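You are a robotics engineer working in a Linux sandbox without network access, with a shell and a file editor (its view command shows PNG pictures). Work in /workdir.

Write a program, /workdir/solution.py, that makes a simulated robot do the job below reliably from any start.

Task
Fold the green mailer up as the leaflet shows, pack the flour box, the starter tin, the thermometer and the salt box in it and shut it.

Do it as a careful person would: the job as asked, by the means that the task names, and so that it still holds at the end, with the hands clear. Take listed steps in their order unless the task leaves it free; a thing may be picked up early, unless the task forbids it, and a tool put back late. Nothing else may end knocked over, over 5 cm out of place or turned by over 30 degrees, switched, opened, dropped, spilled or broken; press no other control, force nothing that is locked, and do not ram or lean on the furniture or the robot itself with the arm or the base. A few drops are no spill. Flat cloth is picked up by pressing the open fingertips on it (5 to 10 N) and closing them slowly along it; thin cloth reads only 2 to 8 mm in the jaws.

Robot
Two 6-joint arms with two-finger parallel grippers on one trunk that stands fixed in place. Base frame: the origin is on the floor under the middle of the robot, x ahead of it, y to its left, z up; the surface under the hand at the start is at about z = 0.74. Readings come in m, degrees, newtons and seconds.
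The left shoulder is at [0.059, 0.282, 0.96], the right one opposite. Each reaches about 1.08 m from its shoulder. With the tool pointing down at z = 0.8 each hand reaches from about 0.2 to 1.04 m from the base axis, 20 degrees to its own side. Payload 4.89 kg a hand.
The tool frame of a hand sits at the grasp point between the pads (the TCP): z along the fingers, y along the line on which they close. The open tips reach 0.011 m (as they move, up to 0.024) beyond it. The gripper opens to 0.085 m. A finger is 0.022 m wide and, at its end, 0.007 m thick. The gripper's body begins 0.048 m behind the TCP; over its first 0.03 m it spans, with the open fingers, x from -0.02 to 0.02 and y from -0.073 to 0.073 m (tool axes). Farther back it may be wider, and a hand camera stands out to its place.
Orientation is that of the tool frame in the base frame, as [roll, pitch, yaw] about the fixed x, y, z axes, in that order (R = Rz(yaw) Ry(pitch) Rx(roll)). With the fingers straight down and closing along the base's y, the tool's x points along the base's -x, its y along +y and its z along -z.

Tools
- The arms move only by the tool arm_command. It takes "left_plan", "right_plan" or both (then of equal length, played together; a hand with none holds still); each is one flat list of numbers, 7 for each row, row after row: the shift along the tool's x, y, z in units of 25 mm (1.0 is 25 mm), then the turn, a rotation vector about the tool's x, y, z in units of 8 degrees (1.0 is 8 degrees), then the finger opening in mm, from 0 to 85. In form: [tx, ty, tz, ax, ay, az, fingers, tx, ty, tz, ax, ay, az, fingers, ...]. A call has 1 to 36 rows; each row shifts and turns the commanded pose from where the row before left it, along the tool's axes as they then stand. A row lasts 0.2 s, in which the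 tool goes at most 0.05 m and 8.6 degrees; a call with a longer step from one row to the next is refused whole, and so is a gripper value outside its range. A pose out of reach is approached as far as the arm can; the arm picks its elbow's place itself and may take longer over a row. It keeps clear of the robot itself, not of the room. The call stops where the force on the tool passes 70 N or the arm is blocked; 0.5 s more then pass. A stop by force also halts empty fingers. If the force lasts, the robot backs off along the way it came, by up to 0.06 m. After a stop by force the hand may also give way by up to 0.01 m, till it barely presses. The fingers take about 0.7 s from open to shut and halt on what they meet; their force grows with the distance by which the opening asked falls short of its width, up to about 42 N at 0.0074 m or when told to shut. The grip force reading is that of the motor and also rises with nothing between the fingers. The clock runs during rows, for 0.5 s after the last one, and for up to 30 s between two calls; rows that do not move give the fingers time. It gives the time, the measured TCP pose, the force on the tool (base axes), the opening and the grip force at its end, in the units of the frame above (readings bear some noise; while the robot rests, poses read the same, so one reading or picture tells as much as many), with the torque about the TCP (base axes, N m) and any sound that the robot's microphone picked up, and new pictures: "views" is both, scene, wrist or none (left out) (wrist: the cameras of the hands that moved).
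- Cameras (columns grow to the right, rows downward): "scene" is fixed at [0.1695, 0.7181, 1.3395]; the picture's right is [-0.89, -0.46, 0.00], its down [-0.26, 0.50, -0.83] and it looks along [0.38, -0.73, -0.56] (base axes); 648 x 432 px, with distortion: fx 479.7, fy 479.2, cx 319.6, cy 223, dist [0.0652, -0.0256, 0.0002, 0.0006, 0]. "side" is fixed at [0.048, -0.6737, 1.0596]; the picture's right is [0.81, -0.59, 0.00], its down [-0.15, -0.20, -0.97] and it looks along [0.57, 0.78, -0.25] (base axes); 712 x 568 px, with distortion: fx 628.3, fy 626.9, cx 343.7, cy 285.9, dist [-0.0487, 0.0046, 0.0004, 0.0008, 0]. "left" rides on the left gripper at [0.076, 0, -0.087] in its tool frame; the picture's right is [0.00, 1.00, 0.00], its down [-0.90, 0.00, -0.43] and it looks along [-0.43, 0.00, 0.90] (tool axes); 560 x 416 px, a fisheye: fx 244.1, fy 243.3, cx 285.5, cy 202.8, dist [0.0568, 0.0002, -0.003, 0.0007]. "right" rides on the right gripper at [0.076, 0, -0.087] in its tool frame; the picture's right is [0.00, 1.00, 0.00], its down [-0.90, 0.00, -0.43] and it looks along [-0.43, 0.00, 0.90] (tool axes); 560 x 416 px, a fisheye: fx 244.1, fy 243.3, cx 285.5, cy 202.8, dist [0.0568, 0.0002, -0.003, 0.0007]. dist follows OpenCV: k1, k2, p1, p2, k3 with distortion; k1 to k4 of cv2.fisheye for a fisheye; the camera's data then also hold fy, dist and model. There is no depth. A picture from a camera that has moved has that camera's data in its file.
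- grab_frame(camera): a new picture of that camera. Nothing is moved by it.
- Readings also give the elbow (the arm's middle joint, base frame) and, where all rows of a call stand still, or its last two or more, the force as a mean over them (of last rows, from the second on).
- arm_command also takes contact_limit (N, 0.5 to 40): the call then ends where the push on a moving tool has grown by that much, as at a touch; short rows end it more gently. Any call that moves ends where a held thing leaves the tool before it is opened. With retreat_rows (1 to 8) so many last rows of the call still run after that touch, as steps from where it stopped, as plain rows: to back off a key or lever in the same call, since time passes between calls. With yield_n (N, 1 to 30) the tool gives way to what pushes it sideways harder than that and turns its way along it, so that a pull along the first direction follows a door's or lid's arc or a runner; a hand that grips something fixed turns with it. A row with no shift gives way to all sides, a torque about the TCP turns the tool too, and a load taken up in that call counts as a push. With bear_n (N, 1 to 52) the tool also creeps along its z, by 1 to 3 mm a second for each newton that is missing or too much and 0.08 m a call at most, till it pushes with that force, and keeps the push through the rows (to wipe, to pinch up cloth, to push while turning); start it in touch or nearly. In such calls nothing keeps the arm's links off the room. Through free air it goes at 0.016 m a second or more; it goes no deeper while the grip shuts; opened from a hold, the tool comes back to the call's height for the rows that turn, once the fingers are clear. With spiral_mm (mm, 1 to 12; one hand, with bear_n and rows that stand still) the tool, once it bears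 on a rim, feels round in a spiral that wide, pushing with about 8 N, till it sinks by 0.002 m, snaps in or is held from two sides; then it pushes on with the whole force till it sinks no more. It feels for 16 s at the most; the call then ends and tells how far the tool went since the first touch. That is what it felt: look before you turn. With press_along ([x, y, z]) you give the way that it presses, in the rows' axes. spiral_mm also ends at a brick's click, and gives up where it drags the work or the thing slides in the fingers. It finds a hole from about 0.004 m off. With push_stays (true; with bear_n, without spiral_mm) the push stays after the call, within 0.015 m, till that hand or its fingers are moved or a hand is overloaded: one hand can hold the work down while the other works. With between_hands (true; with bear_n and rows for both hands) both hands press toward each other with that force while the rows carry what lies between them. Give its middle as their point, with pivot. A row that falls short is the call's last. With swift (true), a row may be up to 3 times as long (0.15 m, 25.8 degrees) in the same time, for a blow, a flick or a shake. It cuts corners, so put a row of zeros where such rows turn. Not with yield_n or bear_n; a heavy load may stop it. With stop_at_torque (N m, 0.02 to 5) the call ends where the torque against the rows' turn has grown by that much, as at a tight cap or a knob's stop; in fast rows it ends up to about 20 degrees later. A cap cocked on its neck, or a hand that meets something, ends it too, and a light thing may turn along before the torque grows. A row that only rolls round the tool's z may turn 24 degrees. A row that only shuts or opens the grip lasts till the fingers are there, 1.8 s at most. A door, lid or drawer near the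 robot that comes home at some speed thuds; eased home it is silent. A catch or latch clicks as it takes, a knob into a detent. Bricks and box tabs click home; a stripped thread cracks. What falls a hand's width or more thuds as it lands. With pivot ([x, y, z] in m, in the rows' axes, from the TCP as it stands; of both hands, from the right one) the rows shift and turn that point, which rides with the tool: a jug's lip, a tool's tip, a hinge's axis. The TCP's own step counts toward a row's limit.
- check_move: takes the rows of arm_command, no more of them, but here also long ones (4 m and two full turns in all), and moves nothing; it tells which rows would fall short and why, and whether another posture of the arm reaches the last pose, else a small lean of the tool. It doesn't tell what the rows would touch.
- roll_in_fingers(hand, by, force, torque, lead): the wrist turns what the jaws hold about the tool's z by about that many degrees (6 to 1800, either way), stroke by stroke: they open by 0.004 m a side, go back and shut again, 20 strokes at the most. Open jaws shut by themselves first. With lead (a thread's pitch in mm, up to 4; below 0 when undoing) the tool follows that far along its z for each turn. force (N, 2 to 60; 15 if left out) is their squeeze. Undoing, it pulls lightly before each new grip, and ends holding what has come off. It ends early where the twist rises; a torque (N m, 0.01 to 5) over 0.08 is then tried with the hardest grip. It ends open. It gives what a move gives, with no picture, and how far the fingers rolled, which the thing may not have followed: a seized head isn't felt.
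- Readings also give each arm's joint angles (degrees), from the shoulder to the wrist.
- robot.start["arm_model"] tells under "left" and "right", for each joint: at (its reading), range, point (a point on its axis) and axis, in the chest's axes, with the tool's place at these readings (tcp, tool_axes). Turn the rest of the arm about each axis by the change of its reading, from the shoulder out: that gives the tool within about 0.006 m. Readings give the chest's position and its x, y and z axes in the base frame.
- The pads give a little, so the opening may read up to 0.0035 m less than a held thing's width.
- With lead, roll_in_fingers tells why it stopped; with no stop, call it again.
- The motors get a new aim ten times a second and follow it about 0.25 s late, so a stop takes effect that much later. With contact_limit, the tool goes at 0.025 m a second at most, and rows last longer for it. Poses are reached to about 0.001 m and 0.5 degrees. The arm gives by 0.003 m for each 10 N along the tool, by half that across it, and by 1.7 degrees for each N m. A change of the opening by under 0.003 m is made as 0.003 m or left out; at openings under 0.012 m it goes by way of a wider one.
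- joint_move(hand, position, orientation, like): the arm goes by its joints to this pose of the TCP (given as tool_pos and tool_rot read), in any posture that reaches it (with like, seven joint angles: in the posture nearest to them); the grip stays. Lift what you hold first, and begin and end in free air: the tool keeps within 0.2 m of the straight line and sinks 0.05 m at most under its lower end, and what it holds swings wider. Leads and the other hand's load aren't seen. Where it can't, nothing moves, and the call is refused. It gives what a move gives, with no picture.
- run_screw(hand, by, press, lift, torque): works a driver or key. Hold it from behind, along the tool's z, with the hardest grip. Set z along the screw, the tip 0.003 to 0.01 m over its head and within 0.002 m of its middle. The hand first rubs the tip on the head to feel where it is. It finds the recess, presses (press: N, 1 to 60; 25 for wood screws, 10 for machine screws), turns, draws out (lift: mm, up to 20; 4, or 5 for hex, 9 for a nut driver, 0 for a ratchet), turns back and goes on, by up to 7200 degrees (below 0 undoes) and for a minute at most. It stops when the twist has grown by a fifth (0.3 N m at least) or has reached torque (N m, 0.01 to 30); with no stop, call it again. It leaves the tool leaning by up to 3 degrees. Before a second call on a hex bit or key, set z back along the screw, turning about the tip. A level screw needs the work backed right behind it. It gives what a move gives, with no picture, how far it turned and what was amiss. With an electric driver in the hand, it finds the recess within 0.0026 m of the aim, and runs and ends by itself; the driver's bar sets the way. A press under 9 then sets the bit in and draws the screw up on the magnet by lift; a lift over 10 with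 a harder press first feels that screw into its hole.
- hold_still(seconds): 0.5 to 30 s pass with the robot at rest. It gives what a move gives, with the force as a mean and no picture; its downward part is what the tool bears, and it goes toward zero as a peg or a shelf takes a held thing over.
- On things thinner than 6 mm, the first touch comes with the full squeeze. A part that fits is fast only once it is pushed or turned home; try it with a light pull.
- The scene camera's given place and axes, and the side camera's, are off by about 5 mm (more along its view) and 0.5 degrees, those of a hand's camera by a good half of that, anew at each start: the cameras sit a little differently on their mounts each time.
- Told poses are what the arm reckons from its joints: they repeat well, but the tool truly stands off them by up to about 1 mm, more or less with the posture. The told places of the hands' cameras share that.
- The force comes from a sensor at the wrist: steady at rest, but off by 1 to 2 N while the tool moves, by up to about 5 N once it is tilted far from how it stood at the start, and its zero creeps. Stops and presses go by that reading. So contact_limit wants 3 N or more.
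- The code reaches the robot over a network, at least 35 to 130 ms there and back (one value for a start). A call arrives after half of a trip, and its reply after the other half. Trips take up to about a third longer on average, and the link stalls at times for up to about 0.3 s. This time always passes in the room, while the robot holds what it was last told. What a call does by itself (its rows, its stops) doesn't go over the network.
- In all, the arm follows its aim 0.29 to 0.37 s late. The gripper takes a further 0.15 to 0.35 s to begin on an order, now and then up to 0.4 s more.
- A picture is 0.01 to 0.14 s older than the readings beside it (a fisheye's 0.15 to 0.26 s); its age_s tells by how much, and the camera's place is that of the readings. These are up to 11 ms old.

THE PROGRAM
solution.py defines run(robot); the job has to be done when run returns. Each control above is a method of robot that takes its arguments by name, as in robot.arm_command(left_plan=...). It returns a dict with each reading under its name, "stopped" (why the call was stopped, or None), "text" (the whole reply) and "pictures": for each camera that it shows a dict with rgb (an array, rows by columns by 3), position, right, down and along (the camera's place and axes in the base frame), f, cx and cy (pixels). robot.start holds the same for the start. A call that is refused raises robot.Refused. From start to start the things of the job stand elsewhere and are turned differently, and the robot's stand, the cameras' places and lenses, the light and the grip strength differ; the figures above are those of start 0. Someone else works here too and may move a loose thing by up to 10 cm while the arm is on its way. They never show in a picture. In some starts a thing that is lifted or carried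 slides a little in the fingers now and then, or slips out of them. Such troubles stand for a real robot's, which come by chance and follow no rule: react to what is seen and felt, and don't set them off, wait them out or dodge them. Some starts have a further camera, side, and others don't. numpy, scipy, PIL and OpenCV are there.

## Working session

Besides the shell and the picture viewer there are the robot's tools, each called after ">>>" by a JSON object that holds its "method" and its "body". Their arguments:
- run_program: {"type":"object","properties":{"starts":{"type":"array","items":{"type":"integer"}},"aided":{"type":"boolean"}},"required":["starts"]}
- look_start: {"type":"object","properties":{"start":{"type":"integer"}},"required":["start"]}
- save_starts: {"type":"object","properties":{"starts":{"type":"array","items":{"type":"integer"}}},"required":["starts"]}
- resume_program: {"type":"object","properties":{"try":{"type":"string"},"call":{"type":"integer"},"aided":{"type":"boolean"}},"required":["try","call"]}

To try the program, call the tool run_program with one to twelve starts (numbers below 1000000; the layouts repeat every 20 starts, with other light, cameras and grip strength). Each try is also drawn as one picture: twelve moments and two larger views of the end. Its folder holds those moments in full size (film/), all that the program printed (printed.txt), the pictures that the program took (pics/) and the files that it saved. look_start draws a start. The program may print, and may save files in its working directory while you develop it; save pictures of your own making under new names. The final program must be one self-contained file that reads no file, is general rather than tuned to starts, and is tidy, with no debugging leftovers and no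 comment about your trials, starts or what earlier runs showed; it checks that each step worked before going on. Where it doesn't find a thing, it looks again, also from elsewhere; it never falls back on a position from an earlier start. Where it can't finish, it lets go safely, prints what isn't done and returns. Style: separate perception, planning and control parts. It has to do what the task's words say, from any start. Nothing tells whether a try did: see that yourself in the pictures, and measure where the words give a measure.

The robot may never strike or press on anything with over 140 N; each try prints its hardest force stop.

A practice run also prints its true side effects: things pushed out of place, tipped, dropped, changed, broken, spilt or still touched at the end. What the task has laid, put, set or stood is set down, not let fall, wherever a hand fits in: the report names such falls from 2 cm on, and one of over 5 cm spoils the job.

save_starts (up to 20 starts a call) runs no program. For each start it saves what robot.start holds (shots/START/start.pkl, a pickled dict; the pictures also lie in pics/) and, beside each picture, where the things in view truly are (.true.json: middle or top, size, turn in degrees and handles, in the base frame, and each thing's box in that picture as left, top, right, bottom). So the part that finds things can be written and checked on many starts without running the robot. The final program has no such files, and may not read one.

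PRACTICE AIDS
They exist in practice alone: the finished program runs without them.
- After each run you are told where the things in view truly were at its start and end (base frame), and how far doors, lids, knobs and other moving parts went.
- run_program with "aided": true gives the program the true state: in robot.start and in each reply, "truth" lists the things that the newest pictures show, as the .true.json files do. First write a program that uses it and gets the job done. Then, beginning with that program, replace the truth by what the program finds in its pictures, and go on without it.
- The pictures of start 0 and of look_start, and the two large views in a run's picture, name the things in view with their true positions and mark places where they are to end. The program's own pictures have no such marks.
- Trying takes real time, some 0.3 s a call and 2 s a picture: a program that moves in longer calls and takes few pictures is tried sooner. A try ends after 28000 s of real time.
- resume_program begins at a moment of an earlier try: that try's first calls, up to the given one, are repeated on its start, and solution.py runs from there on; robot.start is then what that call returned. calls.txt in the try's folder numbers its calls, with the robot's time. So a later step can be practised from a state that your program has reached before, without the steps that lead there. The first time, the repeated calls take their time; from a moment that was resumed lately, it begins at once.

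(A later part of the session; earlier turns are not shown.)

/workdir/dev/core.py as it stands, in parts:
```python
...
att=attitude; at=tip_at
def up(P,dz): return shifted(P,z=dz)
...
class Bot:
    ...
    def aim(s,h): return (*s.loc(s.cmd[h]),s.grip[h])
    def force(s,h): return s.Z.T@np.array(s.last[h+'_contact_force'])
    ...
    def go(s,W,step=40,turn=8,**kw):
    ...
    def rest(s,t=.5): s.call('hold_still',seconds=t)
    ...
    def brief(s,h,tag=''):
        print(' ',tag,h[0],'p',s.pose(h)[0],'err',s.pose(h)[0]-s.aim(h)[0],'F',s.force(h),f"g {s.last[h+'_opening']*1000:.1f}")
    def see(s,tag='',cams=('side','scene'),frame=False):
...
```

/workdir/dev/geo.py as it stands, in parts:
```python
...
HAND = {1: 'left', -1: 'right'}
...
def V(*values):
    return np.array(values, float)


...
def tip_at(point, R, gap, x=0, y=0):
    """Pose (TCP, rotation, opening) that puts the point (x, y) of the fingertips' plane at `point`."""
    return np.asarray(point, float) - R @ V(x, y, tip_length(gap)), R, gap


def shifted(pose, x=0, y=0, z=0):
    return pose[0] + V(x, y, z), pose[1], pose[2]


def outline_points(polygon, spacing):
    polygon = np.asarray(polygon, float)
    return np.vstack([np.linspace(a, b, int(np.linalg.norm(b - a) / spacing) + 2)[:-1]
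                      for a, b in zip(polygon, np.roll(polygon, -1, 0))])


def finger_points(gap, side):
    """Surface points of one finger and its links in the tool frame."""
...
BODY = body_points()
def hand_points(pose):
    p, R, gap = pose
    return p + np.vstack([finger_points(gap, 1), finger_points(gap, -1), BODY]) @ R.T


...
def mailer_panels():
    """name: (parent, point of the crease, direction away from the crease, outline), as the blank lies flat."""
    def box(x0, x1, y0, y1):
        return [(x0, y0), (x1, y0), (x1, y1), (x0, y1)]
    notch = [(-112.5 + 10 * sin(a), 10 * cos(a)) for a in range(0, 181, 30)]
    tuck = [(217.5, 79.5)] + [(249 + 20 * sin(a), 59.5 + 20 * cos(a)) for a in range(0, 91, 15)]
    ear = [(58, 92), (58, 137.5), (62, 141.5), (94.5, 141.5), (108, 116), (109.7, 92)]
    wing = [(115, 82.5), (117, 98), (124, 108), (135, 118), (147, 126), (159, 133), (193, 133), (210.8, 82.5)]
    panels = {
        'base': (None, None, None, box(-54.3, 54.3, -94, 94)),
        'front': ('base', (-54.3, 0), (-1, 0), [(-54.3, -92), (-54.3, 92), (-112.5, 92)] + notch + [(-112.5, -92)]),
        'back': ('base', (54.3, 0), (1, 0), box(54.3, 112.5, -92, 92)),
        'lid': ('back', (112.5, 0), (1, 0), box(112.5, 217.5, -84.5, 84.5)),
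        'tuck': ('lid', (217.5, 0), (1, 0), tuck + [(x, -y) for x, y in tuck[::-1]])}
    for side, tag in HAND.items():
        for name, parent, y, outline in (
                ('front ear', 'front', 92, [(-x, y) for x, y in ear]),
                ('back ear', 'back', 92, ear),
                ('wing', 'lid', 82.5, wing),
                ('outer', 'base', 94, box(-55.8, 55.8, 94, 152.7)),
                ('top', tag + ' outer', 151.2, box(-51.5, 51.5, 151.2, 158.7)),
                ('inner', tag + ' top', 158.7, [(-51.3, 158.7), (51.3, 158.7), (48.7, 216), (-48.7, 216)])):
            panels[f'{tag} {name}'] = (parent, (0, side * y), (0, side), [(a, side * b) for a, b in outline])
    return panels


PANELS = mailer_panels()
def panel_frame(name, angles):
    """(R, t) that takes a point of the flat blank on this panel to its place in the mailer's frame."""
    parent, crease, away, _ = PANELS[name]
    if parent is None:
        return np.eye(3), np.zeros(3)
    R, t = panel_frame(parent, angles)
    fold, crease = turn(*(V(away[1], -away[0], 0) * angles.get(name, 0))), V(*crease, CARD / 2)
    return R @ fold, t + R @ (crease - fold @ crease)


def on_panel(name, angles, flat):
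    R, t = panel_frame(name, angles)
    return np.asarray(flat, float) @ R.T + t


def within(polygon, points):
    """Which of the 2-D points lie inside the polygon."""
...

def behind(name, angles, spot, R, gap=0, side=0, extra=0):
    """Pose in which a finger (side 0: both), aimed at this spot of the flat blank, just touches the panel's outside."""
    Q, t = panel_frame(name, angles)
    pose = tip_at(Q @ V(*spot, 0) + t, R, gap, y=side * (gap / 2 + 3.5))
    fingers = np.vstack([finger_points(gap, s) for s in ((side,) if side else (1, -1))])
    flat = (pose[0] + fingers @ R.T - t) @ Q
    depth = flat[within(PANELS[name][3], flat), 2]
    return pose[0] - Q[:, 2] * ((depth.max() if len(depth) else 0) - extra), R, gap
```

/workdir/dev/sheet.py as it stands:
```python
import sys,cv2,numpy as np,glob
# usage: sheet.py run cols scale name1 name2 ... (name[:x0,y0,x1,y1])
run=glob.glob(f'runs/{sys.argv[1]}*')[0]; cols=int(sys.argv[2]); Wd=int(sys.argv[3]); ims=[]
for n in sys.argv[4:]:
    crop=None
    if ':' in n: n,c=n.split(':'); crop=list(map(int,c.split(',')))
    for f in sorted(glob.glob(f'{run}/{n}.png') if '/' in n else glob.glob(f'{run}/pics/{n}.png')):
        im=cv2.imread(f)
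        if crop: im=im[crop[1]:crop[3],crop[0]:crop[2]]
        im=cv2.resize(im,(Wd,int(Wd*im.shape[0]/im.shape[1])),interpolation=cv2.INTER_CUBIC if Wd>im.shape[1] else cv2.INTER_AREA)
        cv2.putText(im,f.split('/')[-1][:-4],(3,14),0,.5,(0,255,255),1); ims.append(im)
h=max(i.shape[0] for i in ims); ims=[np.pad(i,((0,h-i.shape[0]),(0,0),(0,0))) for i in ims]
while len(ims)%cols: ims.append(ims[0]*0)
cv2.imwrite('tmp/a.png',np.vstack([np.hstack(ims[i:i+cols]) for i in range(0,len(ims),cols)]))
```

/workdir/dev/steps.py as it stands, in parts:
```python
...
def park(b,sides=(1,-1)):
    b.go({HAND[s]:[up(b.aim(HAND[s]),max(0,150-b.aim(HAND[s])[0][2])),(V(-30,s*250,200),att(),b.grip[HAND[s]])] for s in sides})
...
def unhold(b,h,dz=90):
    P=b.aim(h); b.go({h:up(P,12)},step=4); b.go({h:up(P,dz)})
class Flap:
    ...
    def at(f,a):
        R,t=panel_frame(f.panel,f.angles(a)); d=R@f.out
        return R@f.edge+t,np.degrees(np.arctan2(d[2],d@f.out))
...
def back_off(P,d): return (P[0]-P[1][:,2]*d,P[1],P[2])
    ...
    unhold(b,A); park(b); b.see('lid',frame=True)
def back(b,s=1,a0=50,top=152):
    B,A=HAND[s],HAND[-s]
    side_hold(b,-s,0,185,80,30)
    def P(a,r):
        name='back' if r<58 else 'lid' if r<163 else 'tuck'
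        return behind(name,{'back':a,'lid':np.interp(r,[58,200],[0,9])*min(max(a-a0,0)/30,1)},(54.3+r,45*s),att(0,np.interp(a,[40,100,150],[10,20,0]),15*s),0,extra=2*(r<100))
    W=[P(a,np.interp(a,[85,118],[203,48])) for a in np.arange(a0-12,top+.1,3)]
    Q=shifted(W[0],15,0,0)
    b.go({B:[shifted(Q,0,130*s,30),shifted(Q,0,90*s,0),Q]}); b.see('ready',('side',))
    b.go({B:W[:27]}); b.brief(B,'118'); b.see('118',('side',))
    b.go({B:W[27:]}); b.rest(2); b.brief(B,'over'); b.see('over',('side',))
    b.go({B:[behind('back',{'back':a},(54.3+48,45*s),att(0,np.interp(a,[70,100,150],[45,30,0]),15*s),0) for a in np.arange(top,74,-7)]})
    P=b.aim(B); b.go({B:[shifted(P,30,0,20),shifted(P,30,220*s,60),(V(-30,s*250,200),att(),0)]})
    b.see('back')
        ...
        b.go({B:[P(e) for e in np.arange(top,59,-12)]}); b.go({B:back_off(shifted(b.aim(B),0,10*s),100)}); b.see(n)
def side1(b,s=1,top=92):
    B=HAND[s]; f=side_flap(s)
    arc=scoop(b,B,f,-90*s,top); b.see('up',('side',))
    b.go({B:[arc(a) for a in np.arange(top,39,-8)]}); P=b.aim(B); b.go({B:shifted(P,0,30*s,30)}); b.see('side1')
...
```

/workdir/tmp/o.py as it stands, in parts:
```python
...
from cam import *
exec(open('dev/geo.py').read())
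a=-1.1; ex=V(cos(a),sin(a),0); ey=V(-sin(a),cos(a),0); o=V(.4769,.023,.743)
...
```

View /workdir/tmp/b.png

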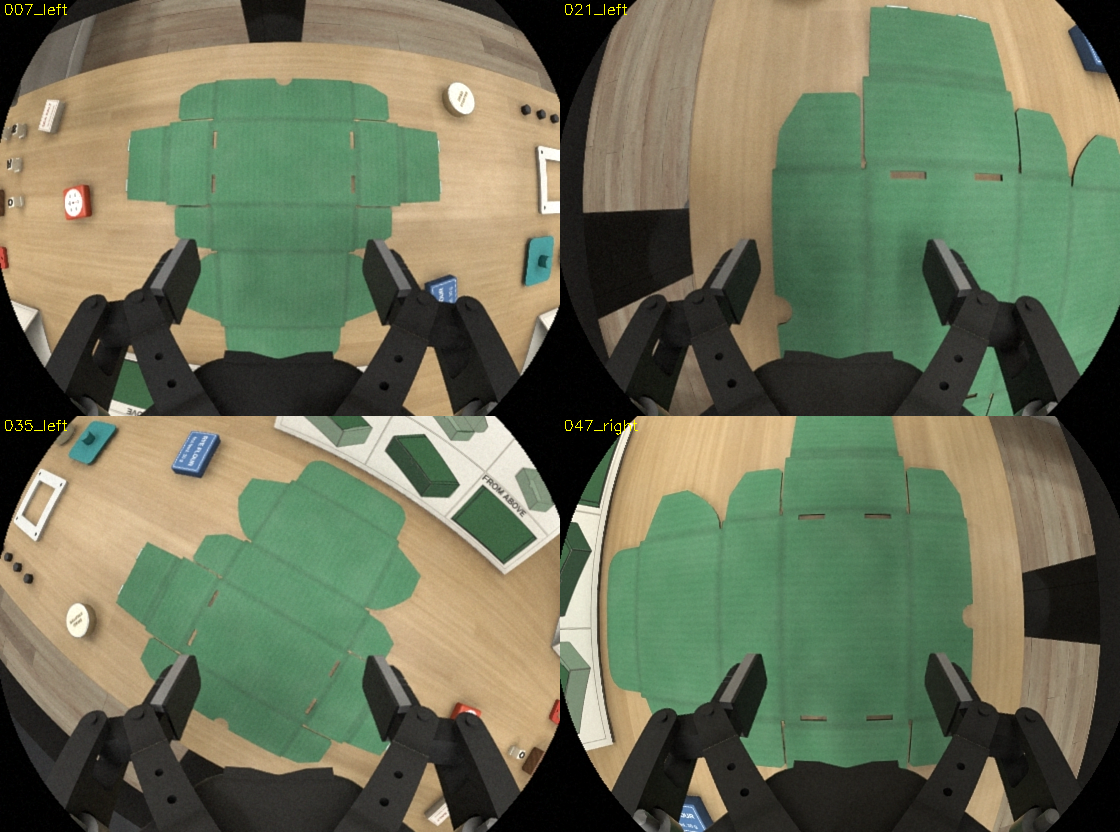

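View /workdir/tmp/a.png

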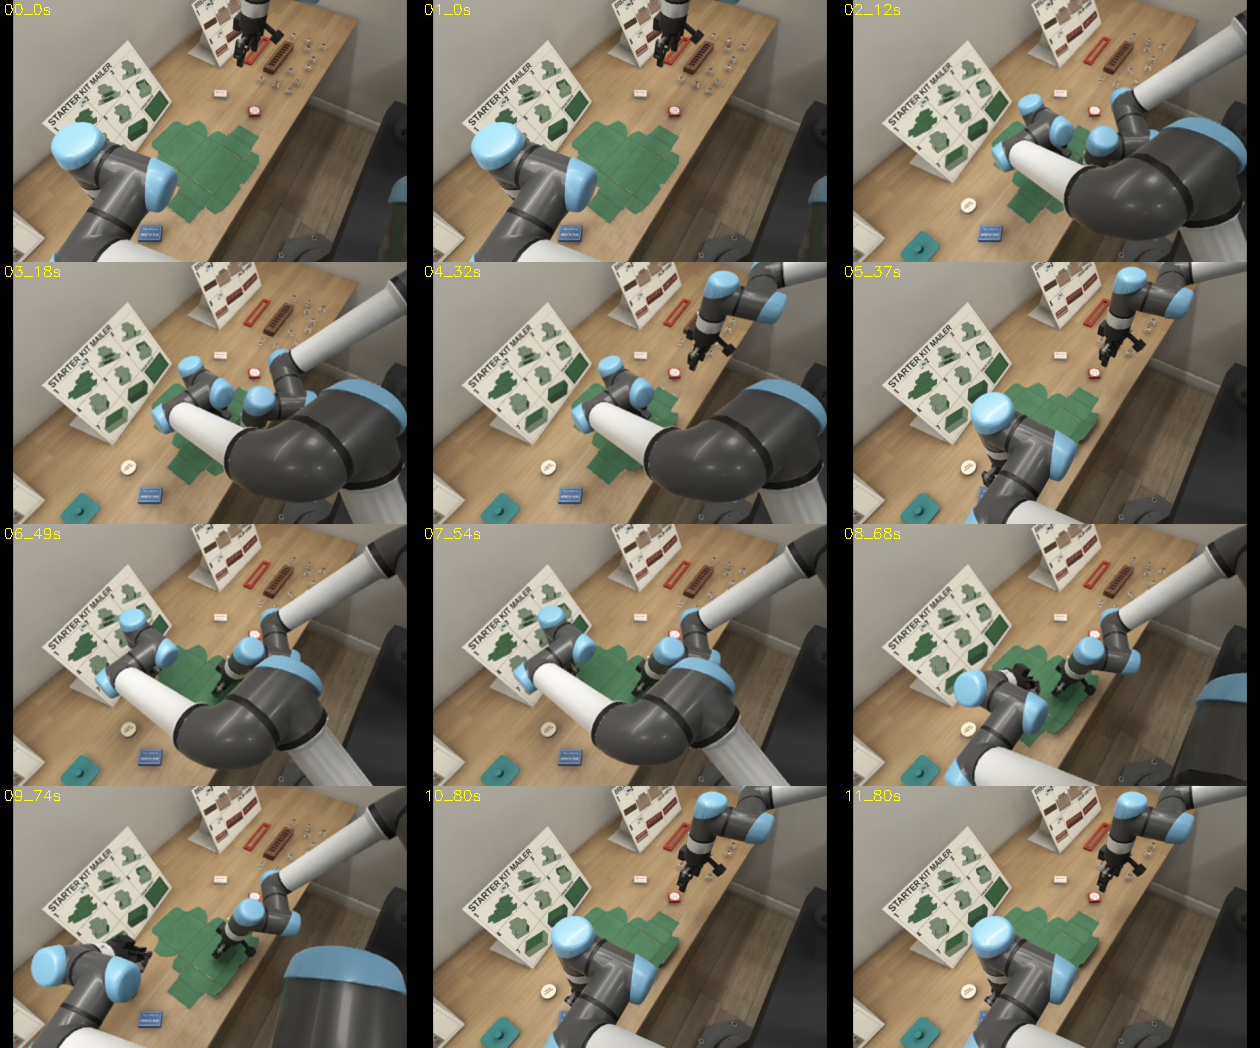

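```bash
cd /workdir; python3 - <<'E'
import re
s=open('dev/geo.py').read()
i=s.index('def behind(')
s=s[:i]+'''def behind(names, angles, spot, R, gap=0, side=0, extra=0):
    """Pose in which a finger (side 0: both), aimed at this spot of the flat blank, just touches the panels' outside."""
    names = [names] if isinstance(names, str) else names
    Q, t = panel_frame(names[0], angles)
    pose = tip_at(Q @ V(*spot, 0) + t, R, gap, y=side * (gap / 2 + 3.5))
    fingers = np.vstack([finger_points(gap, s) for s in ((side,) if side else (1, -1))])
    flat = (pose[0] + fingers @ R.T - t) @ Q
    depth = flat[np.any([within(PANELS[name][3], flat) for name in names], 0), 2]
    return pose[0] - Q[:, 2] * ((depth.max() if len(depth) else 0) - extra), R, gap
'''
open('dev/geo.py','w').write(s)
E
cat > dev/m.py <<'E'
def press(b,h,P,depth=6,above=60):
    b.go({h:[up(P,above),up(P,15)]}); b.go({h:(P[0]+V(0,0,-depth)+b.Z.T@V(-.15*depth,0,0),P[1],P[2])},step=3); b.brief(h,'press')
def seesaw(b,s=1,top=100):
    A,B=HAND[s],HAND[-s]
    R=att(0,-10)
    W=[at(on_panel('front',{'front':a},(-97,-15*s,3)),R,60,x=11) for a in np.arange(42,-1,-6)]
    RA=att(-90*s,0,45*s)
    U=at(V(232,50*s,33),RA,0)
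    b.go({B:[up(W[0],80),up(W[0],5)],A:[shifted(U,-60,130*s,120),shifted(U,0,90*s,10)]})
    b.go({B:W+[up(W[-1],-2.5)]}); b.rest(); b.brief(B,'flat'); b.see('seesaw')
    b.go({A:[shifted(U,0,60*s),U]}); b.brief(A,'under')
    b.go({B:W[::-1]+[up(W[0],20)]}); b.see('resting')
    press(b,B,at(V(-10,-35*s,3),att(0,-15),85,x=11),above=50); b.see('held')
    P=lambda a:behind(['tuck','lid',A+' wing'],{'back':a,'lid':9},(244,s*np.interp(a,[20,60],[50,55])),RA)
    W=[P(a) for a in np.arange(20,top+.1,5)]
    print([w[0].round() for w in W[:3]],U[0])
    b.go({A:W}); b.brief(A,'top'); b.see('top')
    b.go({A:W[::-1][:-4:2]}); Q=b.aim(A); b.go({A:[shifted(Q,0,50*s,0),shifted(Q,-60,140*s,60)]})
    unhold(b,B); park(b); b.see('lid',frame=True)
def main(b):
    b.see('start',frame=True)
    seesaw(b)
E
./mk; python3 dev/fake.py
```

```text
0 t=27 []
1 t=26 []
2 t=26 []
3 t=27 []
4 t=26 []
5 t=27 []
6 t=26 []
7 t=26 []
8 t=27 []
9 t=27 []
10 t=27 []
11 t=26 []
12 t=27 []
13 t=27 []
14 t=27 []
15 t=27 []
16 t=27 [(3, 'l'), (8, 'l'), (16, 'l'), (19, 'l'), (20, 'l'), (23, 'l')]
17 t=26 []
18 t=26 []
19 t=27 []
```

>>> {"method": "resume_program", "body": {"try": "022_start8", "call": 24, "aided": true}}

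```text
start 8: the program ran to its end; ended at 69 s after 25 calls; force stops 0; side effects: none; picture: runs/025_start8/film.png
truly, at the start (base frame, m): green mailer middle [0.596, 0.07, 0.741], turned -94.0 degrees; flour box middle [0.644, 0.379, 0.748], turned 33.0 degrees; green mailer inside top [0.6, 0.069, 0.743], turned -94.0 degrees; starter tin middle [0.761, 0.351, 0.749], turned -107.0 degrees; thermometer middle [0.61, -0.239, 0.748], turned -54.0 degrees; salt box middle [0.779, -0.243, 0.748], turned -149.0 degrees; green mailer left inner wall middle [0.609, 0.256, 0.741], turned to 0.0 degrees (shut 90.0, open 0.0); post cap middle [0.517, 0.504, 0.746], turned -90.0 degrees; warmer lid middle [0.787, 0.53, 0.755], turned -90.0 degrees; green mailer left wall top middle [0.607, 0.224, 0.741], turned to 0.0 degrees (shut 90.0, open 0.0); top frame middle [0.642, 0.585, 0.744], turned -90.0 degrees; post cap middle [0.517, 0.556, 0.746], turned -90.0 degrees; green mailer left outer wall middle [0.605, 0.192, 0.741], turned to -0.0 degrees (shut 90.0, open 0.0); green mailer right inner wall middle [0.583, -0.116, 0.741], turned to 0.0 degrees (shut 90.0, open 0.0); green mailer left back ear middle [0.685, 0.177, 0.741], turned to 0.0 degrees (shut 90.0, open 0.0); green mailer right wall top middle [0.585, -0.085, 0.741], turned to 0.0 degrees (shut 90.0, open 0.0)
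truly, at the end (base frame, m): green mailer middle [0.587, 0.057, 0.742], turned -99.0 degrees; flour box middle [0.644, 0.379, 0.748], turned 33.0 degrees; green mailer inside top [0.59, 0.057, 0.743], turned -99.0 degrees; starter tin middle [0.761, 0.351, 0.749], turned -107.0 degrees; thermometer middle [0.61, -0.239, 0.748], turned -54.0 degrees; salt box middle [0.779, -0.243, 0.748], turned -149.0 degrees; green mailer right inner wall middle [0.557, -0.127, 0.742], turned to -0.0 degrees (shut 90.0, open 0.0); green mailer right wall top middle [0.562, -0.096, 0.742], turned to -0.0 degrees (shut 90.0, open 0.0); green mailer left inner wall middle [0.616, 0.242, 0.742], turned to -0.0 degrees (shut 90.0, open 0.0); green mailer left wall top middle [0.611, 0.21, 0.742], turned to -0.0 degrees (shut 90.0, open 0.0); green mailer right outer wall middle [0.567, -0.064, 0.742], turned to 0.3 degrees (shut 90.0, open 0.0); green mailer right front ear middle [0.491, -0.042, 0.754], turned to 0.1 degrees (shut 90.0, open 0.0); green mailer left front ear middle [0.527, 0.182, 0.754], turned to 0.0 degrees (shut 90.0, open 0.0); green mailer left outer wall middle [0.606, 0.178, 0.742], turned to 0.2 degrees (shut 90.0, open 0.0); green mailer right back ear middle [0.649, -0.068, 0.742], turned to 0.0 degrees (shut 90.0, open 0.0); post cap middle [0.517, 0.504, 0.746], turned -90.0 degrees
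truly, parts that move: green mailer left inner wall turns from 90 (shut) to 0 (open) degrees: 0 at the start, 0 to 0 on the way, -0 at the end; green mailer left wall top turns from 90 (shut) to 0 (open) degrees: 0 at the start, 0 to 0 on the way, -0 at the end; green mailer left outer wall turns from 90 (shut) to 0 (open) degrees: -0 at the start, -0 to 1.4 on the way, 0.2 at the end; green mailer right inner wall turns from 90 (shut) to 0 (open) degrees: 0 at the start, 0 to 0 on the way, -0 at the end; green mailer left back ear turns from 90 (shut) to 0 (open) degrees: 0 at the start, 0 to 0 on the way, 0 at the end; green mailer right wall top turns from 90 (shut) to 0 (open) degrees: 0 at the start, 0 to 0 on the way, -0 at the end; green mailer right front ear turns from 90 (shut) to 0 (open) degrees: 0 at the start, 0 to 0.1 on the way, 0.1 at the end; green mailer left front ear turns from 90 (shut) to 0 (open) degrees: 0 at the start, 0 to 0 on the way, 0 at the end
[2] t37 start:  | d [596.3  70. ] -4.0 z 0.742 tilt 0
  flat r p [-89.7 -14.8  23.3] err [-0.2  0.2  1.9] F [-0.4 -0.7  5.7] g 60.8
[7] t45 seesaw: F=20 B=-0.1 | d [-4.5 -0.3] 0.2 z 0.76 tilt 20
  under l p [233.6  68.2  49.6] err [ 1.6  1.1 -0.5] F [5.6 3.5 3.9] g 0.0
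[11] t50 resting: F=26 B=-0.3 L=0.1 | d [ -9.5 -12.2] -4.0 z 0.75 tilt 9
  press r p [ -3.4 -34.9  15.9] err [-0.2  0.1  5. ] F [-1.5 -2.7 11.7] g 85.6
[15] t54 held: F=26 B=0.0 L=0.1 | d [ -9.  -13.5] -5.0 z 0.741 tilt 0
[array([253.,  67.,  49.]), array([250.,  68.,  66.]), array([245.,  68.,  83.])] [232.   67.1  50.1]
  top l p [ 15.8  72.3 203.5] err [ 0.7  0.2 -1.5] F [0.5 2.2 2.7] g 0.0
[18] t58 top: F=26 B=0.0 L=0.1 | d [ -9.  -13.5] -5.0 z 0.741 tilt 0
[25] t69 lid:  | d [ -8.7 -13.6] -5.0 z 0.742 tilt 0
```

```bash
cd /workdir; ls runs/025_start8/pics; python3 dev/sheet.py 025 2 620 '*06_side:100,130,712,520' '*10_side:100,130,712,520' '*14_side:100,130,712,520' '*30_side:100,130,712,520' '*34_side:100,130,712,520'
```

```text
031_scene.json
031_scene.png
032_side.json
032_side.png
033_scene.json
033_scene.png
038_side.json
038_side.png
039_scene.json
039_scene.png
042_side.json
042_side.png
043_scene.json
043_scene.png
046_side.json
046_side.png
047_scene.json
047_scene.png
049_side.json
049_side.png
050_scene.json
050_scene.png
057_side.json
057_side.png
058_scene.json
058_scene.pngTraceback (most recent call last):
  File "/workdir/dev/sheet.py", line 12, in <module>
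    h=max(i.shape[0] for i in ims); ims=[np.pad(i,((0,h-i.shape[0]),(0,0),(0,0))) for i in ims]
ValueError: max() iterable argument is empty
```

View /workdir/tmp/a.png

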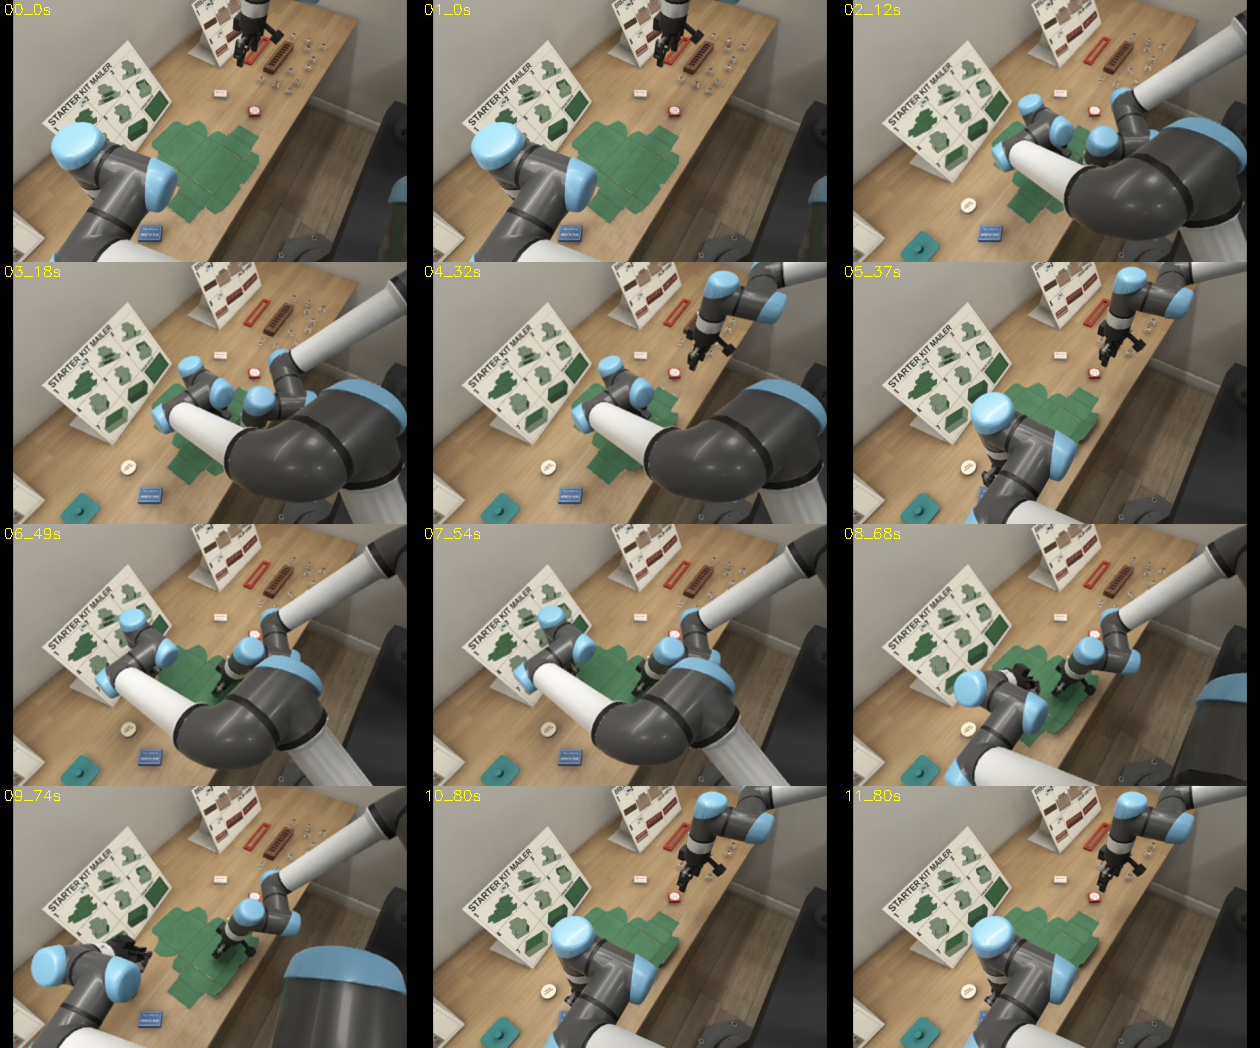

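```bash
cd /workdir; python3 dev/sheet.py 025 2 500 '03[28]_side:100,130,712,480' '042_side:100,130,712,480' '039_scene'
```

```text
(no output)
```

View /workdir/tmp/a.png

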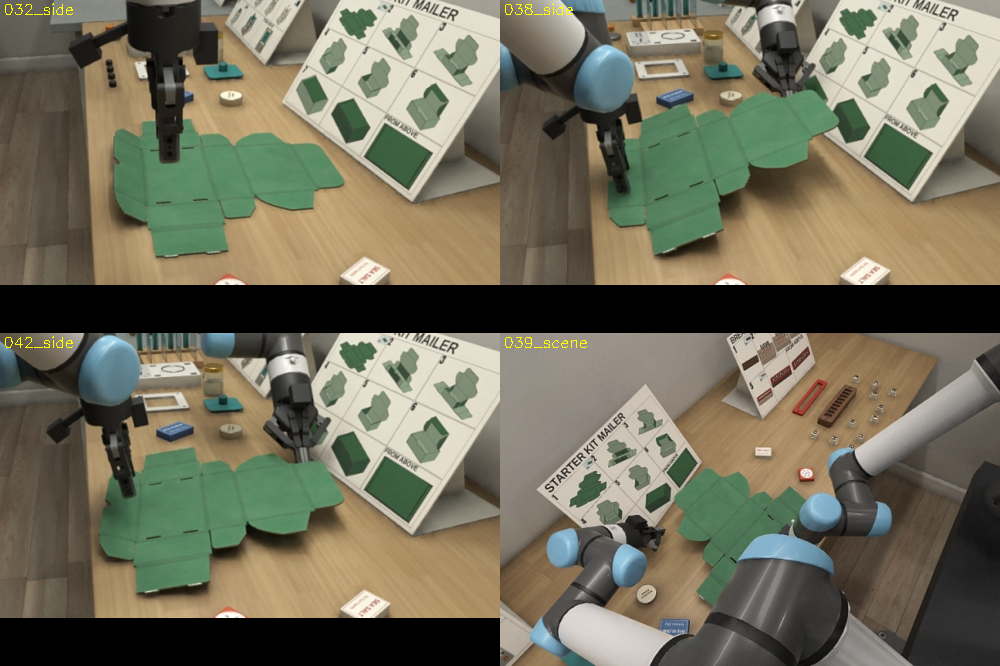

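```bash
cd /workdir
python3 - <<'E'
s=open('dev/geo.py').read()
s=s.replace("""    if parent is None:
        return np.eye(3), np.zeros(3)
    R, t = panel_frame(parent, angles)
""","""    R, t = panel_frame(parent, angles) if parent else (np.eye(3), np.zeros(3))
""").replace("'base': (None, None, None, box","'base': (None, (-54.3, 0), (1, 0), box")
open('dev/geo.py','w').write(s)
E
cat > dev/clr.py <<'E'
import sys; sys.path.insert(0,'.')
from solution import *
import solution as S
from scipy.spatial import cKDTree
def cloud(name):
    P=np.array(PANELS[name][3],float); lo,hi=P.min(0),P.max(0)
    g=np.stack(np.meshgrid(np.arange(lo[0],hi[0],2.),np.arange(lo[1],hi[1],2.)),-1).reshape(-1,2)
    g=np.vstack([g[within(P,g)],outline_points(P,1.5)]); return np.c_[g,np.full(len(g),1.5)]
C={n:cloud(n) for n in PANELS}
def dense(pose):
    p,R,gap=pose; out=[]
    for s in (1,-1):
        f=finger_points(gap,s); out+=[f*V(k,1,1) for k in (1,.75,.5,.25)]
    return p+np.vstack(out+[BODY])@R.T
def clear(pose,A,lim=15):
    H=dense(pose); T=cKDTree(H); out={}
    for n in PANELS:
        d=T.query(on_panel(n,A,C[n]),distance_upper_bound=lim+2)[0].min()-1.5
        if d<lim: out[n]=round(float(d),1)
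    out['z']=round(float(H[:,2].min()),1); return out
def draw(items,name='tmp/a.png',span=300):
    ims=[]
    for poses,A in items:
        row=[]
        for ax in ((0,2),(1,2),(0,1)):
            im=np.full((330,420,3),255,np.uint8); k=420/(2*span)
            oy=300 if ax[1]==2 else 165
            f=lambda P:np.c_[(P[:,ax[0]]-(40 if ax[0]==0 else 0))*k+210,oy-P[:,ax[1]]*k].round().astype(np.int32)
            if ax[1]==2: cv2.line(im,(0,oy),(420,oy),(120,120,120),1)
            for n in PANELS:
                P=np.array(PANELS[n][3],float); cv2.polylines(im,[f(on_panel(n,A,np.c_[P,np.full(len(P),1.5)]))],True,(0,140,0),1,cv2.LINE_AA)
            for pose,c in zip(poses,((200,0,0),(0,0,200))):
                for q in f(hand_points(pose)): cv2.circle(im,tuple(map(int,q)),0,c,1)
            row.append(im)
        ims.append(np.hstack(row))
    cv2.imwrite(name,np.vstack(ims))
E
./mk; cat > tmp/t.py <<'E'
import sys; sys.path.insert(0,'dev')
from clr import *
for lean in (45,52,60):
  RA=att(-90,0,lean)
  for x,y,z in ((226,58,30),(234,55,30),(234,55,50),(234,60,65)):
    U=at(V(x,y,z),RA,0)
    print(lean,x,y,z,[clear(U,{'base':t,'front':t},25) for t in (16,20,24)])
E
python3 tmp/t.py
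```

```text
45 226 58 30 [{'lid': -0.2, 'tuck': -0.6, 'left wing': -0.8, 'z': 22.2}, {'lid': 7.1, 'tuck': 12.2, 'left wing': -1.1, 'z': 22.2}, {'lid': 17.5, 'tuck': 17.0, 'left wing': -0.8, 'z': 22.2}]
45 234 55 30 [{'lid': -0.4, 'tuck': -0.3, 'left wing': -1.3, 'z': 22.2}, {'lid': 6.4, 'tuck': 12.0, 'left wing': -1.1, 'z': 22.2}, {'lid': 16.9, 'tuck': 18.6, 'left wing': -0.8, 'z': 22.2}]
45 234 55 50 [{'lid': 2.1, 'tuck': -1.1, 'left wing': 5.4, 'z': 42.2}, {'lid': -0.6, 'tuck': -0.8, 'left wing': 0.8, 'z': 42.2}, {'lid': 6.3, 'tuck': 11.1, 'left wing': -1.1, 'z': 42.2}]
45 234 60 65 [{'lid': 11.3, 'tuck': -1.0, 'left wing': 16.0, 'z': 57.2}, {'lid': 6.7, 'tuck': -0.9, 'left wing': 10.1, 'z': 57.2}, {'lid': 4.3, 'tuck': 6.1, 'left wing': 6.4, 'z': 57.2}]
52 226 58 30 [{'lid': 2.1, 'tuck': 4.2, 'left wing': -0.6, 'z': 19.3}, {'lid': 14.4, 'tuck': 19.4, 'left wing': -0.8, 'z': 19.3}, {'tuck': 23.7, 'left wing': -0.8, 'z': 19.3}]
52 234 55 30 [{'lid': 1.5, 'tuck': 4.1, 'left wing': -0.9, 'z': 19.3}, {'lid': 14.0, 'tuck': 19.7, 'left wing': -0.8, 'z': 19.3}, {'tuck': 20.9, 'left wing': 1.4, 'z': 19.3}]
52 234 55 50 [{'lid': 2.0, 'tuck': -0.9, 'left wing': 3.0, 'z': 39.3}, {'lid': 1.2, 'tuck': 4.9, 'left wing': -1.3, 'z': 39.3}, {'lid': 13.8, 'tuck': 18.4, 'left wing': -1.2, 'z': 39.3}]
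52 234 60 65 [{'lid': 10.5, 'tuck': -1.2, 'left wing': 13.3, 'z': 54.3}, {'lid': 7.2, 'tuck': 0.2, 'left wing': 7.6, 'z': 54.3}, {'lid': 9.2, 'tuck': 12.1, 'left wing': 3.5, 'z': 54.3}]
60 226 58 30 [{'lid': 8.8, 'tuck': 10.3, 'left wing': -1.0, 'z': -0.2}, {'lid': 22.4, 'left wing': -0.5, 'z': -0.2}, {'left wing': 7.7, 'z': -0.2}]
60 234 55 30 [{'lid': 8.7, 'tuck': 10.7, 'left wing': -1.0, 'z': -0.2}, {'lid': 22.5, 'left wing': -0.2, 'z': -0.2}, {'left wing': 9.8, 'z': -0.2}]
60 234 55 50 [{'lid': 2.3, 'tuck': -0.3, 'left wing': -0.5, 'z': 19.8}, {'lid': 8.4, 'tuck': 11.6, 'left wing': -0.7, 'z': 19.8}, {'lid': 22.3, 'left wing': -1.1, 'z': 19.8}]
60 234 60 65 [{'lid': 10.1, 'tuck': -1.3, 'left wing': 9.7, 'z': 34.8}, {'lid': 8.2, 'tuck': 4.5, 'left wing': 3.5, 'z': 34.8}, {'lid': 15.6, 'tuck': 18.8, 'left wing': 2.6, 'z': 34.8}]
```

```bash
cd /workdir; cat >> dev/steps.py <<'E'
def press(b,h,P,depth=6,above=60):
    b.go({h:[up(P,above),up(P,15)]}); b.go({h:(P[0]+V(0,0,-depth)+b.Z.T@V(-.15*depth,0,0),P[1],P[2])},step=3); b.brief(h,'press')
def seesaw(b,s=1,top=82,tilt=22):
    A,B=HAND[s],HAND[-s]
    R=att(90*s,-13); k=np.sign(R[0,1])
    W=[at(on_panel('front',{'front':a},(-94.3,-30*s,3)),R,85,y=-k*49.5) for a in np.arange(48,-1,-8)]
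    RA=att(-90*s,0,50*s)
    U=at(V(232,60*s,42),RA,0)
    b.go({B:[up(W[0],80),up(W[0],5)],A:[shifted(U,-60,130*s,120),shifted(U,0,90*s,0)]})
    b.go({B:W+[up(W[-1],-3),up(W[-1],-6)]}); b.brief(B,'flat'); b.see('seesaw',('side',))
    P=lambda a:behind(['tuck','lid',A+' wing'],{'base':tilt,'back':a,'lid':9*min(a/14,1)},(252,s*56),RA)
    W2=[P(a) for a in np.arange(0,top+.1,5)]
    b.go({A:[shifted(U,0,45*s,-6),U]}); b.brief(A,'under'); b.see('under',('side',))
    b.go({A:W2}); b.brief(A,'top'); b.brief(B,'top'); b.see('top')
    b.go({A:W2[::-1][:9:2]}); Q=b.aim(A); b.go({A:[shifted(Q,10,30*s,0),shifted(Q,0,120*s,20)]})
    b.go({B:[up(W[-1],-3)]+W[::-1]+[up(W[0],80)]})
    park(b); b.see('lid',frame=True)
E
cat > dev/m.py <<'E'
def main(b):
    b.see('start',frame=True)
    seesaw(b)
E
./mk; python3 dev/fake.py 8 3 16
```

```text
8 t=20 []
3 t=21 []
16 t=21 [(3, 'l'), (6, 'l'), (8, 'l'), (11, 'l'), (12, 'l'), (14, 'l')]
```

>>> {"method": "resume_program", "body": {"try": "022_start8", "call": 24, "aided": true}}

```text
start 8: the program ran to its end; ended at 60 s after 16 calls; force stops 0; side effects: none; picture: runs/026_start8/film.png
truly, at the start (base frame, m): green mailer middle [0.596, 0.07, 0.741], turned -94.0 degrees; flour box middle [0.644, 0.379, 0.748], turned 33.0 degrees; green mailer inside top [0.6, 0.069, 0.743], turned -94.0 degrees; starter tin middle [0.761, 0.351, 0.749], turned -107.0 degrees; thermometer middle [0.61, -0.239, 0.748], turned -54.0 degrees; salt box middle [0.779, -0.243, 0.748], turned -149.0 degrees; green mailer left inner wall middle [0.609, 0.256, 0.741], turned to 0.0 degrees (shut 90.0, open 0.0); post cap middle [0.517, 0.504, 0.746], turned -90.0 degrees; warmer lid middle [0.787, 0.53, 0.755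], turned -90.0 degrees; green mailer left wall top middle [0.607, 0.224, 0.741], turned to 0.0 degrees (shut 90.0, open 0.0); top frame middle [0.642, 0.585, 0.744], turned -90.0 degrees; post cap middle [0.517, 0.556, 0.746], turned -90.0 degrees; green mailer left outer wall middle [0.605, 0.192, 0.741], turned to -0.0 degrees (shut 90.0, open 0.0); green mailer right inner wall middle [0.583, -0.116, 0.741], turned to 0.0 degrees (shut 90.0, open 0.0); green mailer left back ear middle [0.685, 0.177, 0.741], turned to 0.0 degrees (shut 90.0, open 0.0); green mailer right wall top middle [0.585, -0.085, 0.741], turned to 0.0 degrees (shut 90.0, open 0.0)
truly, at the end (base frame, m): green mailer middle [0.595, 0.066, 0.741], turned -96.0 degrees; flour box middle [0.644, 0.379, 0.748], turned 33.0 degrees; green mailer inside top [0.599, 0.065, 0.743], turned -96.0 degrees; starter tin middle [0.761, 0.351, 0.749], turned -107.0 degrees; thermometer middle [0.61, -0.239, 0.748], turned -54.0 degrees; salt box middle [0.779, -0.243, 0.748], turned -149.0 degrees; green mailer right inner wall middle [0.576, -0.12, 0.743], turned to -0.0 degrees (shut 90.0, open 0.0); green mailer left inner wall middle [0.614, 0.252, 0.743], turned to -0.0 degrees (shut 90.0, open 0.0); green mailer right wall top middle [0.579, -0.088, 0.742], turned to -0.0 degrees (shut 90.0, open 0.0); green mailer left wall top middle [0.611, 0.22, 0.742], turned to -0.0 degrees (shut 90.0, open 0.0); green mailer right outer wall middle [0.583, -0.056, 0.742], turned to 0.8 degrees (shut 90.0, open 0.0); green mailer left front ear middle [0.528, 0.187, 0.753], turned to 0.0 degrees (shut 90.0, open 0.0); green mailer right front ear middle [0.505, -0.039, 0.753], turned to 0.1 degrees (shut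 90.0, open 0.0); green mailer left outer wall middle [0.608, 0.188, 0.742], turned to 0.7 degrees (shut 90.0, open 0.0); green mailer right back ear middle [0.661, -0.055, 0.756], turned to -0.8 degrees (shut 90.0, open 0.0); green mailer left back ear middle [0.684, 0.171, 0.757], turned to 0.0 degrees (shut 90.0, open 0.0)
truly, parts that move: green mailer left inner wall turns from 90 (shut) to 0 (open) degrees: 0 at the start, 0 to 0 on the way, -0 at the end; green mailer left wall top turns from 90 (shut) to 0 (open) degrees: 0 at the start, 0 to 0 on the way, -0 at the end; green mailer left outer wall turns from 90 (shut) to 0 (open) degrees: -0 at the start, -0 to 0.8 on the way, 0.7 at the end; green mailer right inner wall turns from 90 (shut) to 0 (open) degrees: 0 at the start, 0 to 0 on the way, -0 at the end; green mailer left back ear turns from 90 (shut) to 0 (open) degrees: 0 at the start, 0 to 0 on the way, 0 at the end; green mailer right wall top turns from 90 (shut) to 0 (open) degrees: 0 at the start, 0 to 0 on the way, -0 at the end; green mailer right front ear turns from 90 (shut) to 0 (open) degrees: 0 at the start, 0 to 0.1 on the way, 0.1 at the end; green mailer left front ear turns from 90 (shut) to 0 (open) degrees: 0 at the start, 0 to 0 on the way, 0 at the end
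[2] t37 start:  | d [596.3  70. ] -4.0 z 0.742 tilt 0
  flat r p [-49.4 -30.4  22.3] err [-0.8 -0.4  3. ] F [-3.1 -1.9  8.8] g 86.0
[5] t44 seesaw: F=19 B=-0.0 | d [-3.5 -0.4] 0.0 z 0.759 tilt 19
  under l p [233.1  81.   57.2] err [ 1.1  2.4 -0.3] F [4.8 5.6 4.2] g 0.0
[7] t46 under: F=19 B=0.4 L=0.4 | d [-3.1 -2.3] -1.0 z 0.76 tilt 19
  top l p [ -0.8  73.8 248.8] err [ 1.1 -0.7 -1.4] F [1.3 2.  2.8] g 0.0
  top r p [-48.4 -30.5  22.9] err [ 0.2 -0.5  3.6] F [-1.6 -1.9  8.7] g 86.0
[10] t50 top: F=21 B=80 L=8.7 T=2.7 ro=2.4 | d [-2. -3.] -1.8 z 0.761 tilt 21
[16] t60 lid:  | d [-0.7 -4.1] -1.9 z 0.741 tilt 0
```

```bash
cd /workdir
python3 - <<'E'
s=open('dev/steps.py').read()
a=s.index('def back(b'); z=s.index('def side1(')
new='''def lifted(P,zmin=3):
    low=hand_points(P)[:,2].min()
    return back_off(P,max(0,zmin-low)/-P[1][2,2])
def back_path(s,a0=38,top=152):
    def P(a,r,y):
        R=att(-90*s,np.interp(a,[40,100,125,150],[25,20,15,5]),12*s)
        flex=np.interp(r,[58,200],[0,9])*min(max(a-a0,0)/40,1)
        A={'back':a,'lid':flex}
        return behind('back' if r<58 else ['lid','tuck'],A,(54.3+r,y),R,0,extra=1.5*(r<100)),A
    W=[P(a,198,0) for a in np.arange(a0-12,116,6)]+[P(np.interp(r,[48,198],[128,116]),r,0) for r in np.arange(183,47,-15)]
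    return W,lambda a:P(a,48,0)
def back(b,s=1,top=152):
    A,B=HAND[s],HAND[-s]
    press(b,B,at(V(0,-185*s,3),att(90*s,0,-30*s),76,x=11),11,120)
    W,P=back_path(s); W=[w[0] for w in W]
    b.go({A:[shifted(W[0],0,60*s,70),shifted(W[0],0,0,50),W[0]]}); b.see('ready',('side',))
    b.go({A:W[:15]}); b.brief(A,'116'); b.see('116',('side',))
    b.go({A:W[15:]}); b.brief(A,'128'); b.see('128',('side',))
    for a in (140,148,156,164,172):
        b.go({A:[P(a-4)[0],P(a)[0]]}); b.rest(1); b.brief(A,str(a)); b.see('over',('side',))
        if np.linalg.norm(b.force(A))>28: break
    b.go({A:[P(k)[0] for k in np.arange(a,124,-8)]})
    Q=b.aim(A); b.go({A:[(Q[0]+V(45,0,15),att(-90*s,25,40*s),0),(Q[0]+V(75,70*s,30),att(-90*s,25,45*s),0),(Q[0]+V(75,150*s,60),att(-90*s,0,30*s),0),(V(-30,s*250,200),att(),0)]})
    b.see('back')
def front_path(s):
    def P(a): return lifted(behind('front',{'front':a},(-54.3-46,-20*s),att(0,np.interp(a,[20,90,150],[-35,-25,-15]),10*s),0,extra=1.5*(a>100))),{'front':a,'back':77}
    return P
def front2(b,s=1,a0=26):
    A=HAND[s]; P=front_path(s)
    Q=shifted(P(a0-8)[0],-10)
    b.go({A:[up(Q,100),Q]})
    b.go({A:[P(a)[0] for a in np.arange(a0-8,136,6)]}); b.brief(A,'132'); b.see('132',('side',))
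    for a in (140,148,156,164,172):
        b.go({A:[P(a-4)[0],P(a)[0]]}); b.rest(1); b.brief(A,str(a)); b.see('over',('side',))
        if np.linalg.norm(b.force(A))>28: break
    b.rest(15)
    b.go({A:[P(k)[0] for k in np.arange(a,69,-10)]}); b.go({A:shifted(b.aim(A),-20,20*s,90)}); b.see('front2')
def ear_path(s,w,wall=(88,76)):
    k=1 if w=='back' else -1; n=f'{HAND[s]} {w} ear'
    def P(e):
        A={'front':77,'back':77,w:np.interp(e,[30,110],wall),n:e}
        R=att(0,np.interp(e,[40,100],[0,-8]) if k>0 else np.interp(e,[0,100],[-10,0]),s*(48 if k>0 else 25))
        return behind(n,A,(k*78,s*np.interp(e,[30,100],[128,124])),R,0),A
    return P
def ears(b,s=1,top=145):
    A=HAND[s]
    for w in ('back','front'):
        P=ear_path(s,w); Q=P(-45)[0]
        b.go({A:[shifted(Q,0,80*s,110),shifted(Q,0,50*s,20),Q]}); b.see('ready',('side',))
        b.go({A:[P(e)[0] for e in np.arange(-45,top+.1,10)]}); b.rest(1); b.brief(A,w); b.see('over',('side','scene'))
        b.go({A:[P(e)[0] for e in np.arange(top,59,-12)]}); b.go({A:back_off(shifted(b.aim(A),0,10*s),100)}); b.see(w+' ear')
'''
open('dev/steps.py','w').write(s[:a]+new+s[z:])
E
cat > dev/m.py <<'E'
def main(b):
    b.see('start',frame=True)
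    back(b); front2(b); ears(b)
E
./mk; cat > tmp/t.py <<'E'
import sys; sys.path.insert(0,'dev')
from clr import *
W,P=back_path(1)
H=at(V(0,-185,3),att(90,0,-30),76,x=11)
for w,A in W[::3]+[P(140),P(155)]: print(A,w[0],clear(w,A,10),clear(H,A,10))
P=front_path(1)
for a in (18,30,60,90,120,155): w,A=P(a); print(a,w[0],clear(w,A,10))
for n in ('back','front'):
  P=ear_path(1,n)
  for a in (-45,-10,30,60,90,120,145): w,A=P(a); print(a,w[0],clear(w,A,10))
E
python3 tmp/t.py | sed 's/np.float64//g'; python3 dev/fake.py 8 3
```

```text
{'back': np.int64(26), 'lid': (0.0)} [267.    4.9  59.2] {'tuck': -0.6, 'z': 32.6} {'right inner': 0.3, 'z': 3.0}
{'back': np.int64(44), 'lid': (1.3309859154929577)} [220.6   4.9 146.9] {'tuck': -0.1, 'z': 120.3} {'right inner': 0.3, 'z': 3.0}
{'back': np.int64(62), 'lid': (5.323943661971831)} [159.5   4.9 197.5] {'tuck': 0.1, 'z': 170.8} {'right inner': 0.3, 'z': 3.0}
{'back': np.int64(80), 'lid': (8.873239436619718)} [ 86.8   4.9 220.3] {'tuck': 0.2, 'z': 193.6} {'right inner': 0.3, 'z': 3.0}
{'back': np.int64(98), 'lid': (8.873239436619718)} [ 21.7   4.9 217.5] {'tuck': 0.3, 'z': 190.6} {'right inner': 0.3, 'z': 3.0}
{'back': (117.2), 'lid': (7.922535211267605)} [-31.2   5.  182.3] {'tuck': 0.1, 'z': 155.4} {'right inner': 0.3, 'z': 3.0}
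{'back': (120.8), 'lid': (5.070422535211268)} [ -9.7   5.  143.3] {'lid': 0.1, 'tuck': 9.1, 'z': 116.4} {'right inner': 0.3, 'z': 3.0}
{'back': (124.4), 'lid': (2.2183098591549295)} [ 11.7   5.  103.8] {'lid': -0.6, 'z': 76.9} {'right inner': 0.3, 'z': 3.0}
{'back': (128.0), 'lid': (0.0)} [35.2  5.  66. ] {'back': -1.0, 'lid': 3.0, 'z': 39.1} {'right inner': 0.3, 'z': 3.0}
{'back': 140, 'lid': (0.0)} [24.8  5.  59.9] {'back': -0.4, 'lid': 3.0, 'z': 33.2} {'right inner': 0.3, 'z': 3.0}
{'back': 155, 'lid': (0.0)} [14.8  5.  49.4] {'back': -0.9, 'lid': 2.7, 'z': 23.0} {'right inner': 0.3, 'z': 3.0}
18 [-132.2  -12.4   29.9] {'front': -0.4, 'z': 3.0}
30 [-119.6  -15.4   30. ] {'front': -0.3, 'z': 3.0}
60 [-100.4  -16.    55.5] {'front': 0.0, 'z': 28.3}
90 [-76.2 -15.9  69.1] {'front': 0.1, 'z': 41.7}
120 [-46.3 -15.9  67.6] {'front': -0.9, 'z': 40.3}
155 [-20.1 -15.8  46.7] {'front': -1.0, 'z': 19.7}
-45 [104.6 111.4  39.6] {'left back ear': 0.1, 'z': 18.3}
-10 [ 76.6 142.7  40.6] {'left back ear': 0.0, 'z': 19.2}
30 [ 48.8 147.9  41.6] {'left back ear': 0.3, 'z': 20.2}
60 [ 32.2 137.1  43.9] {'left back ear': 0.1, 'z': 22.1}
90 [ 24.4 116.6  47. ] {'left back ear': 0.1, 'z': 24.7}
120 [ 25.6 102.   48.3] {'left back ear': 0.3, 'z': 25.8}
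145 [30.6 90.  47.1] {'left back ear': 0.3, 'left wing': 4.9, 'z': 24.6}
-45 [-101.2  111.    45.3] {'left front ear': -0.2, 'z': 18.9}
-10 [-78.9 135.2  46.1] {'left front ear': -0.0, 'z': 19.7}
30 [-52.1 140.3  47.1] {'left front ear': 0.0, 'z': 21.1}
60 [-36.  131.4  49.5] {'left front ear': 0.3, 'z': 23.9}
90 [-27.3 111.4  52.9] {'left front ear': 0.0, 'z': 27.8}
120 [-27.3  96.6  54.6] {'left front ear': 0.1, 'z': 29.7}
145 [-31.7  83.6  53.5] {'left front ear': 0.1, 'z': 28.6}
8 t=90 [(4, 'rz', -8), (4, 'rz', -5), (5, 'l'), (7, 'l')]
3 t=90 [(4, 'rz', -8), (4, 'rz', -5), (5, 'l'), (7, 'l')]
```

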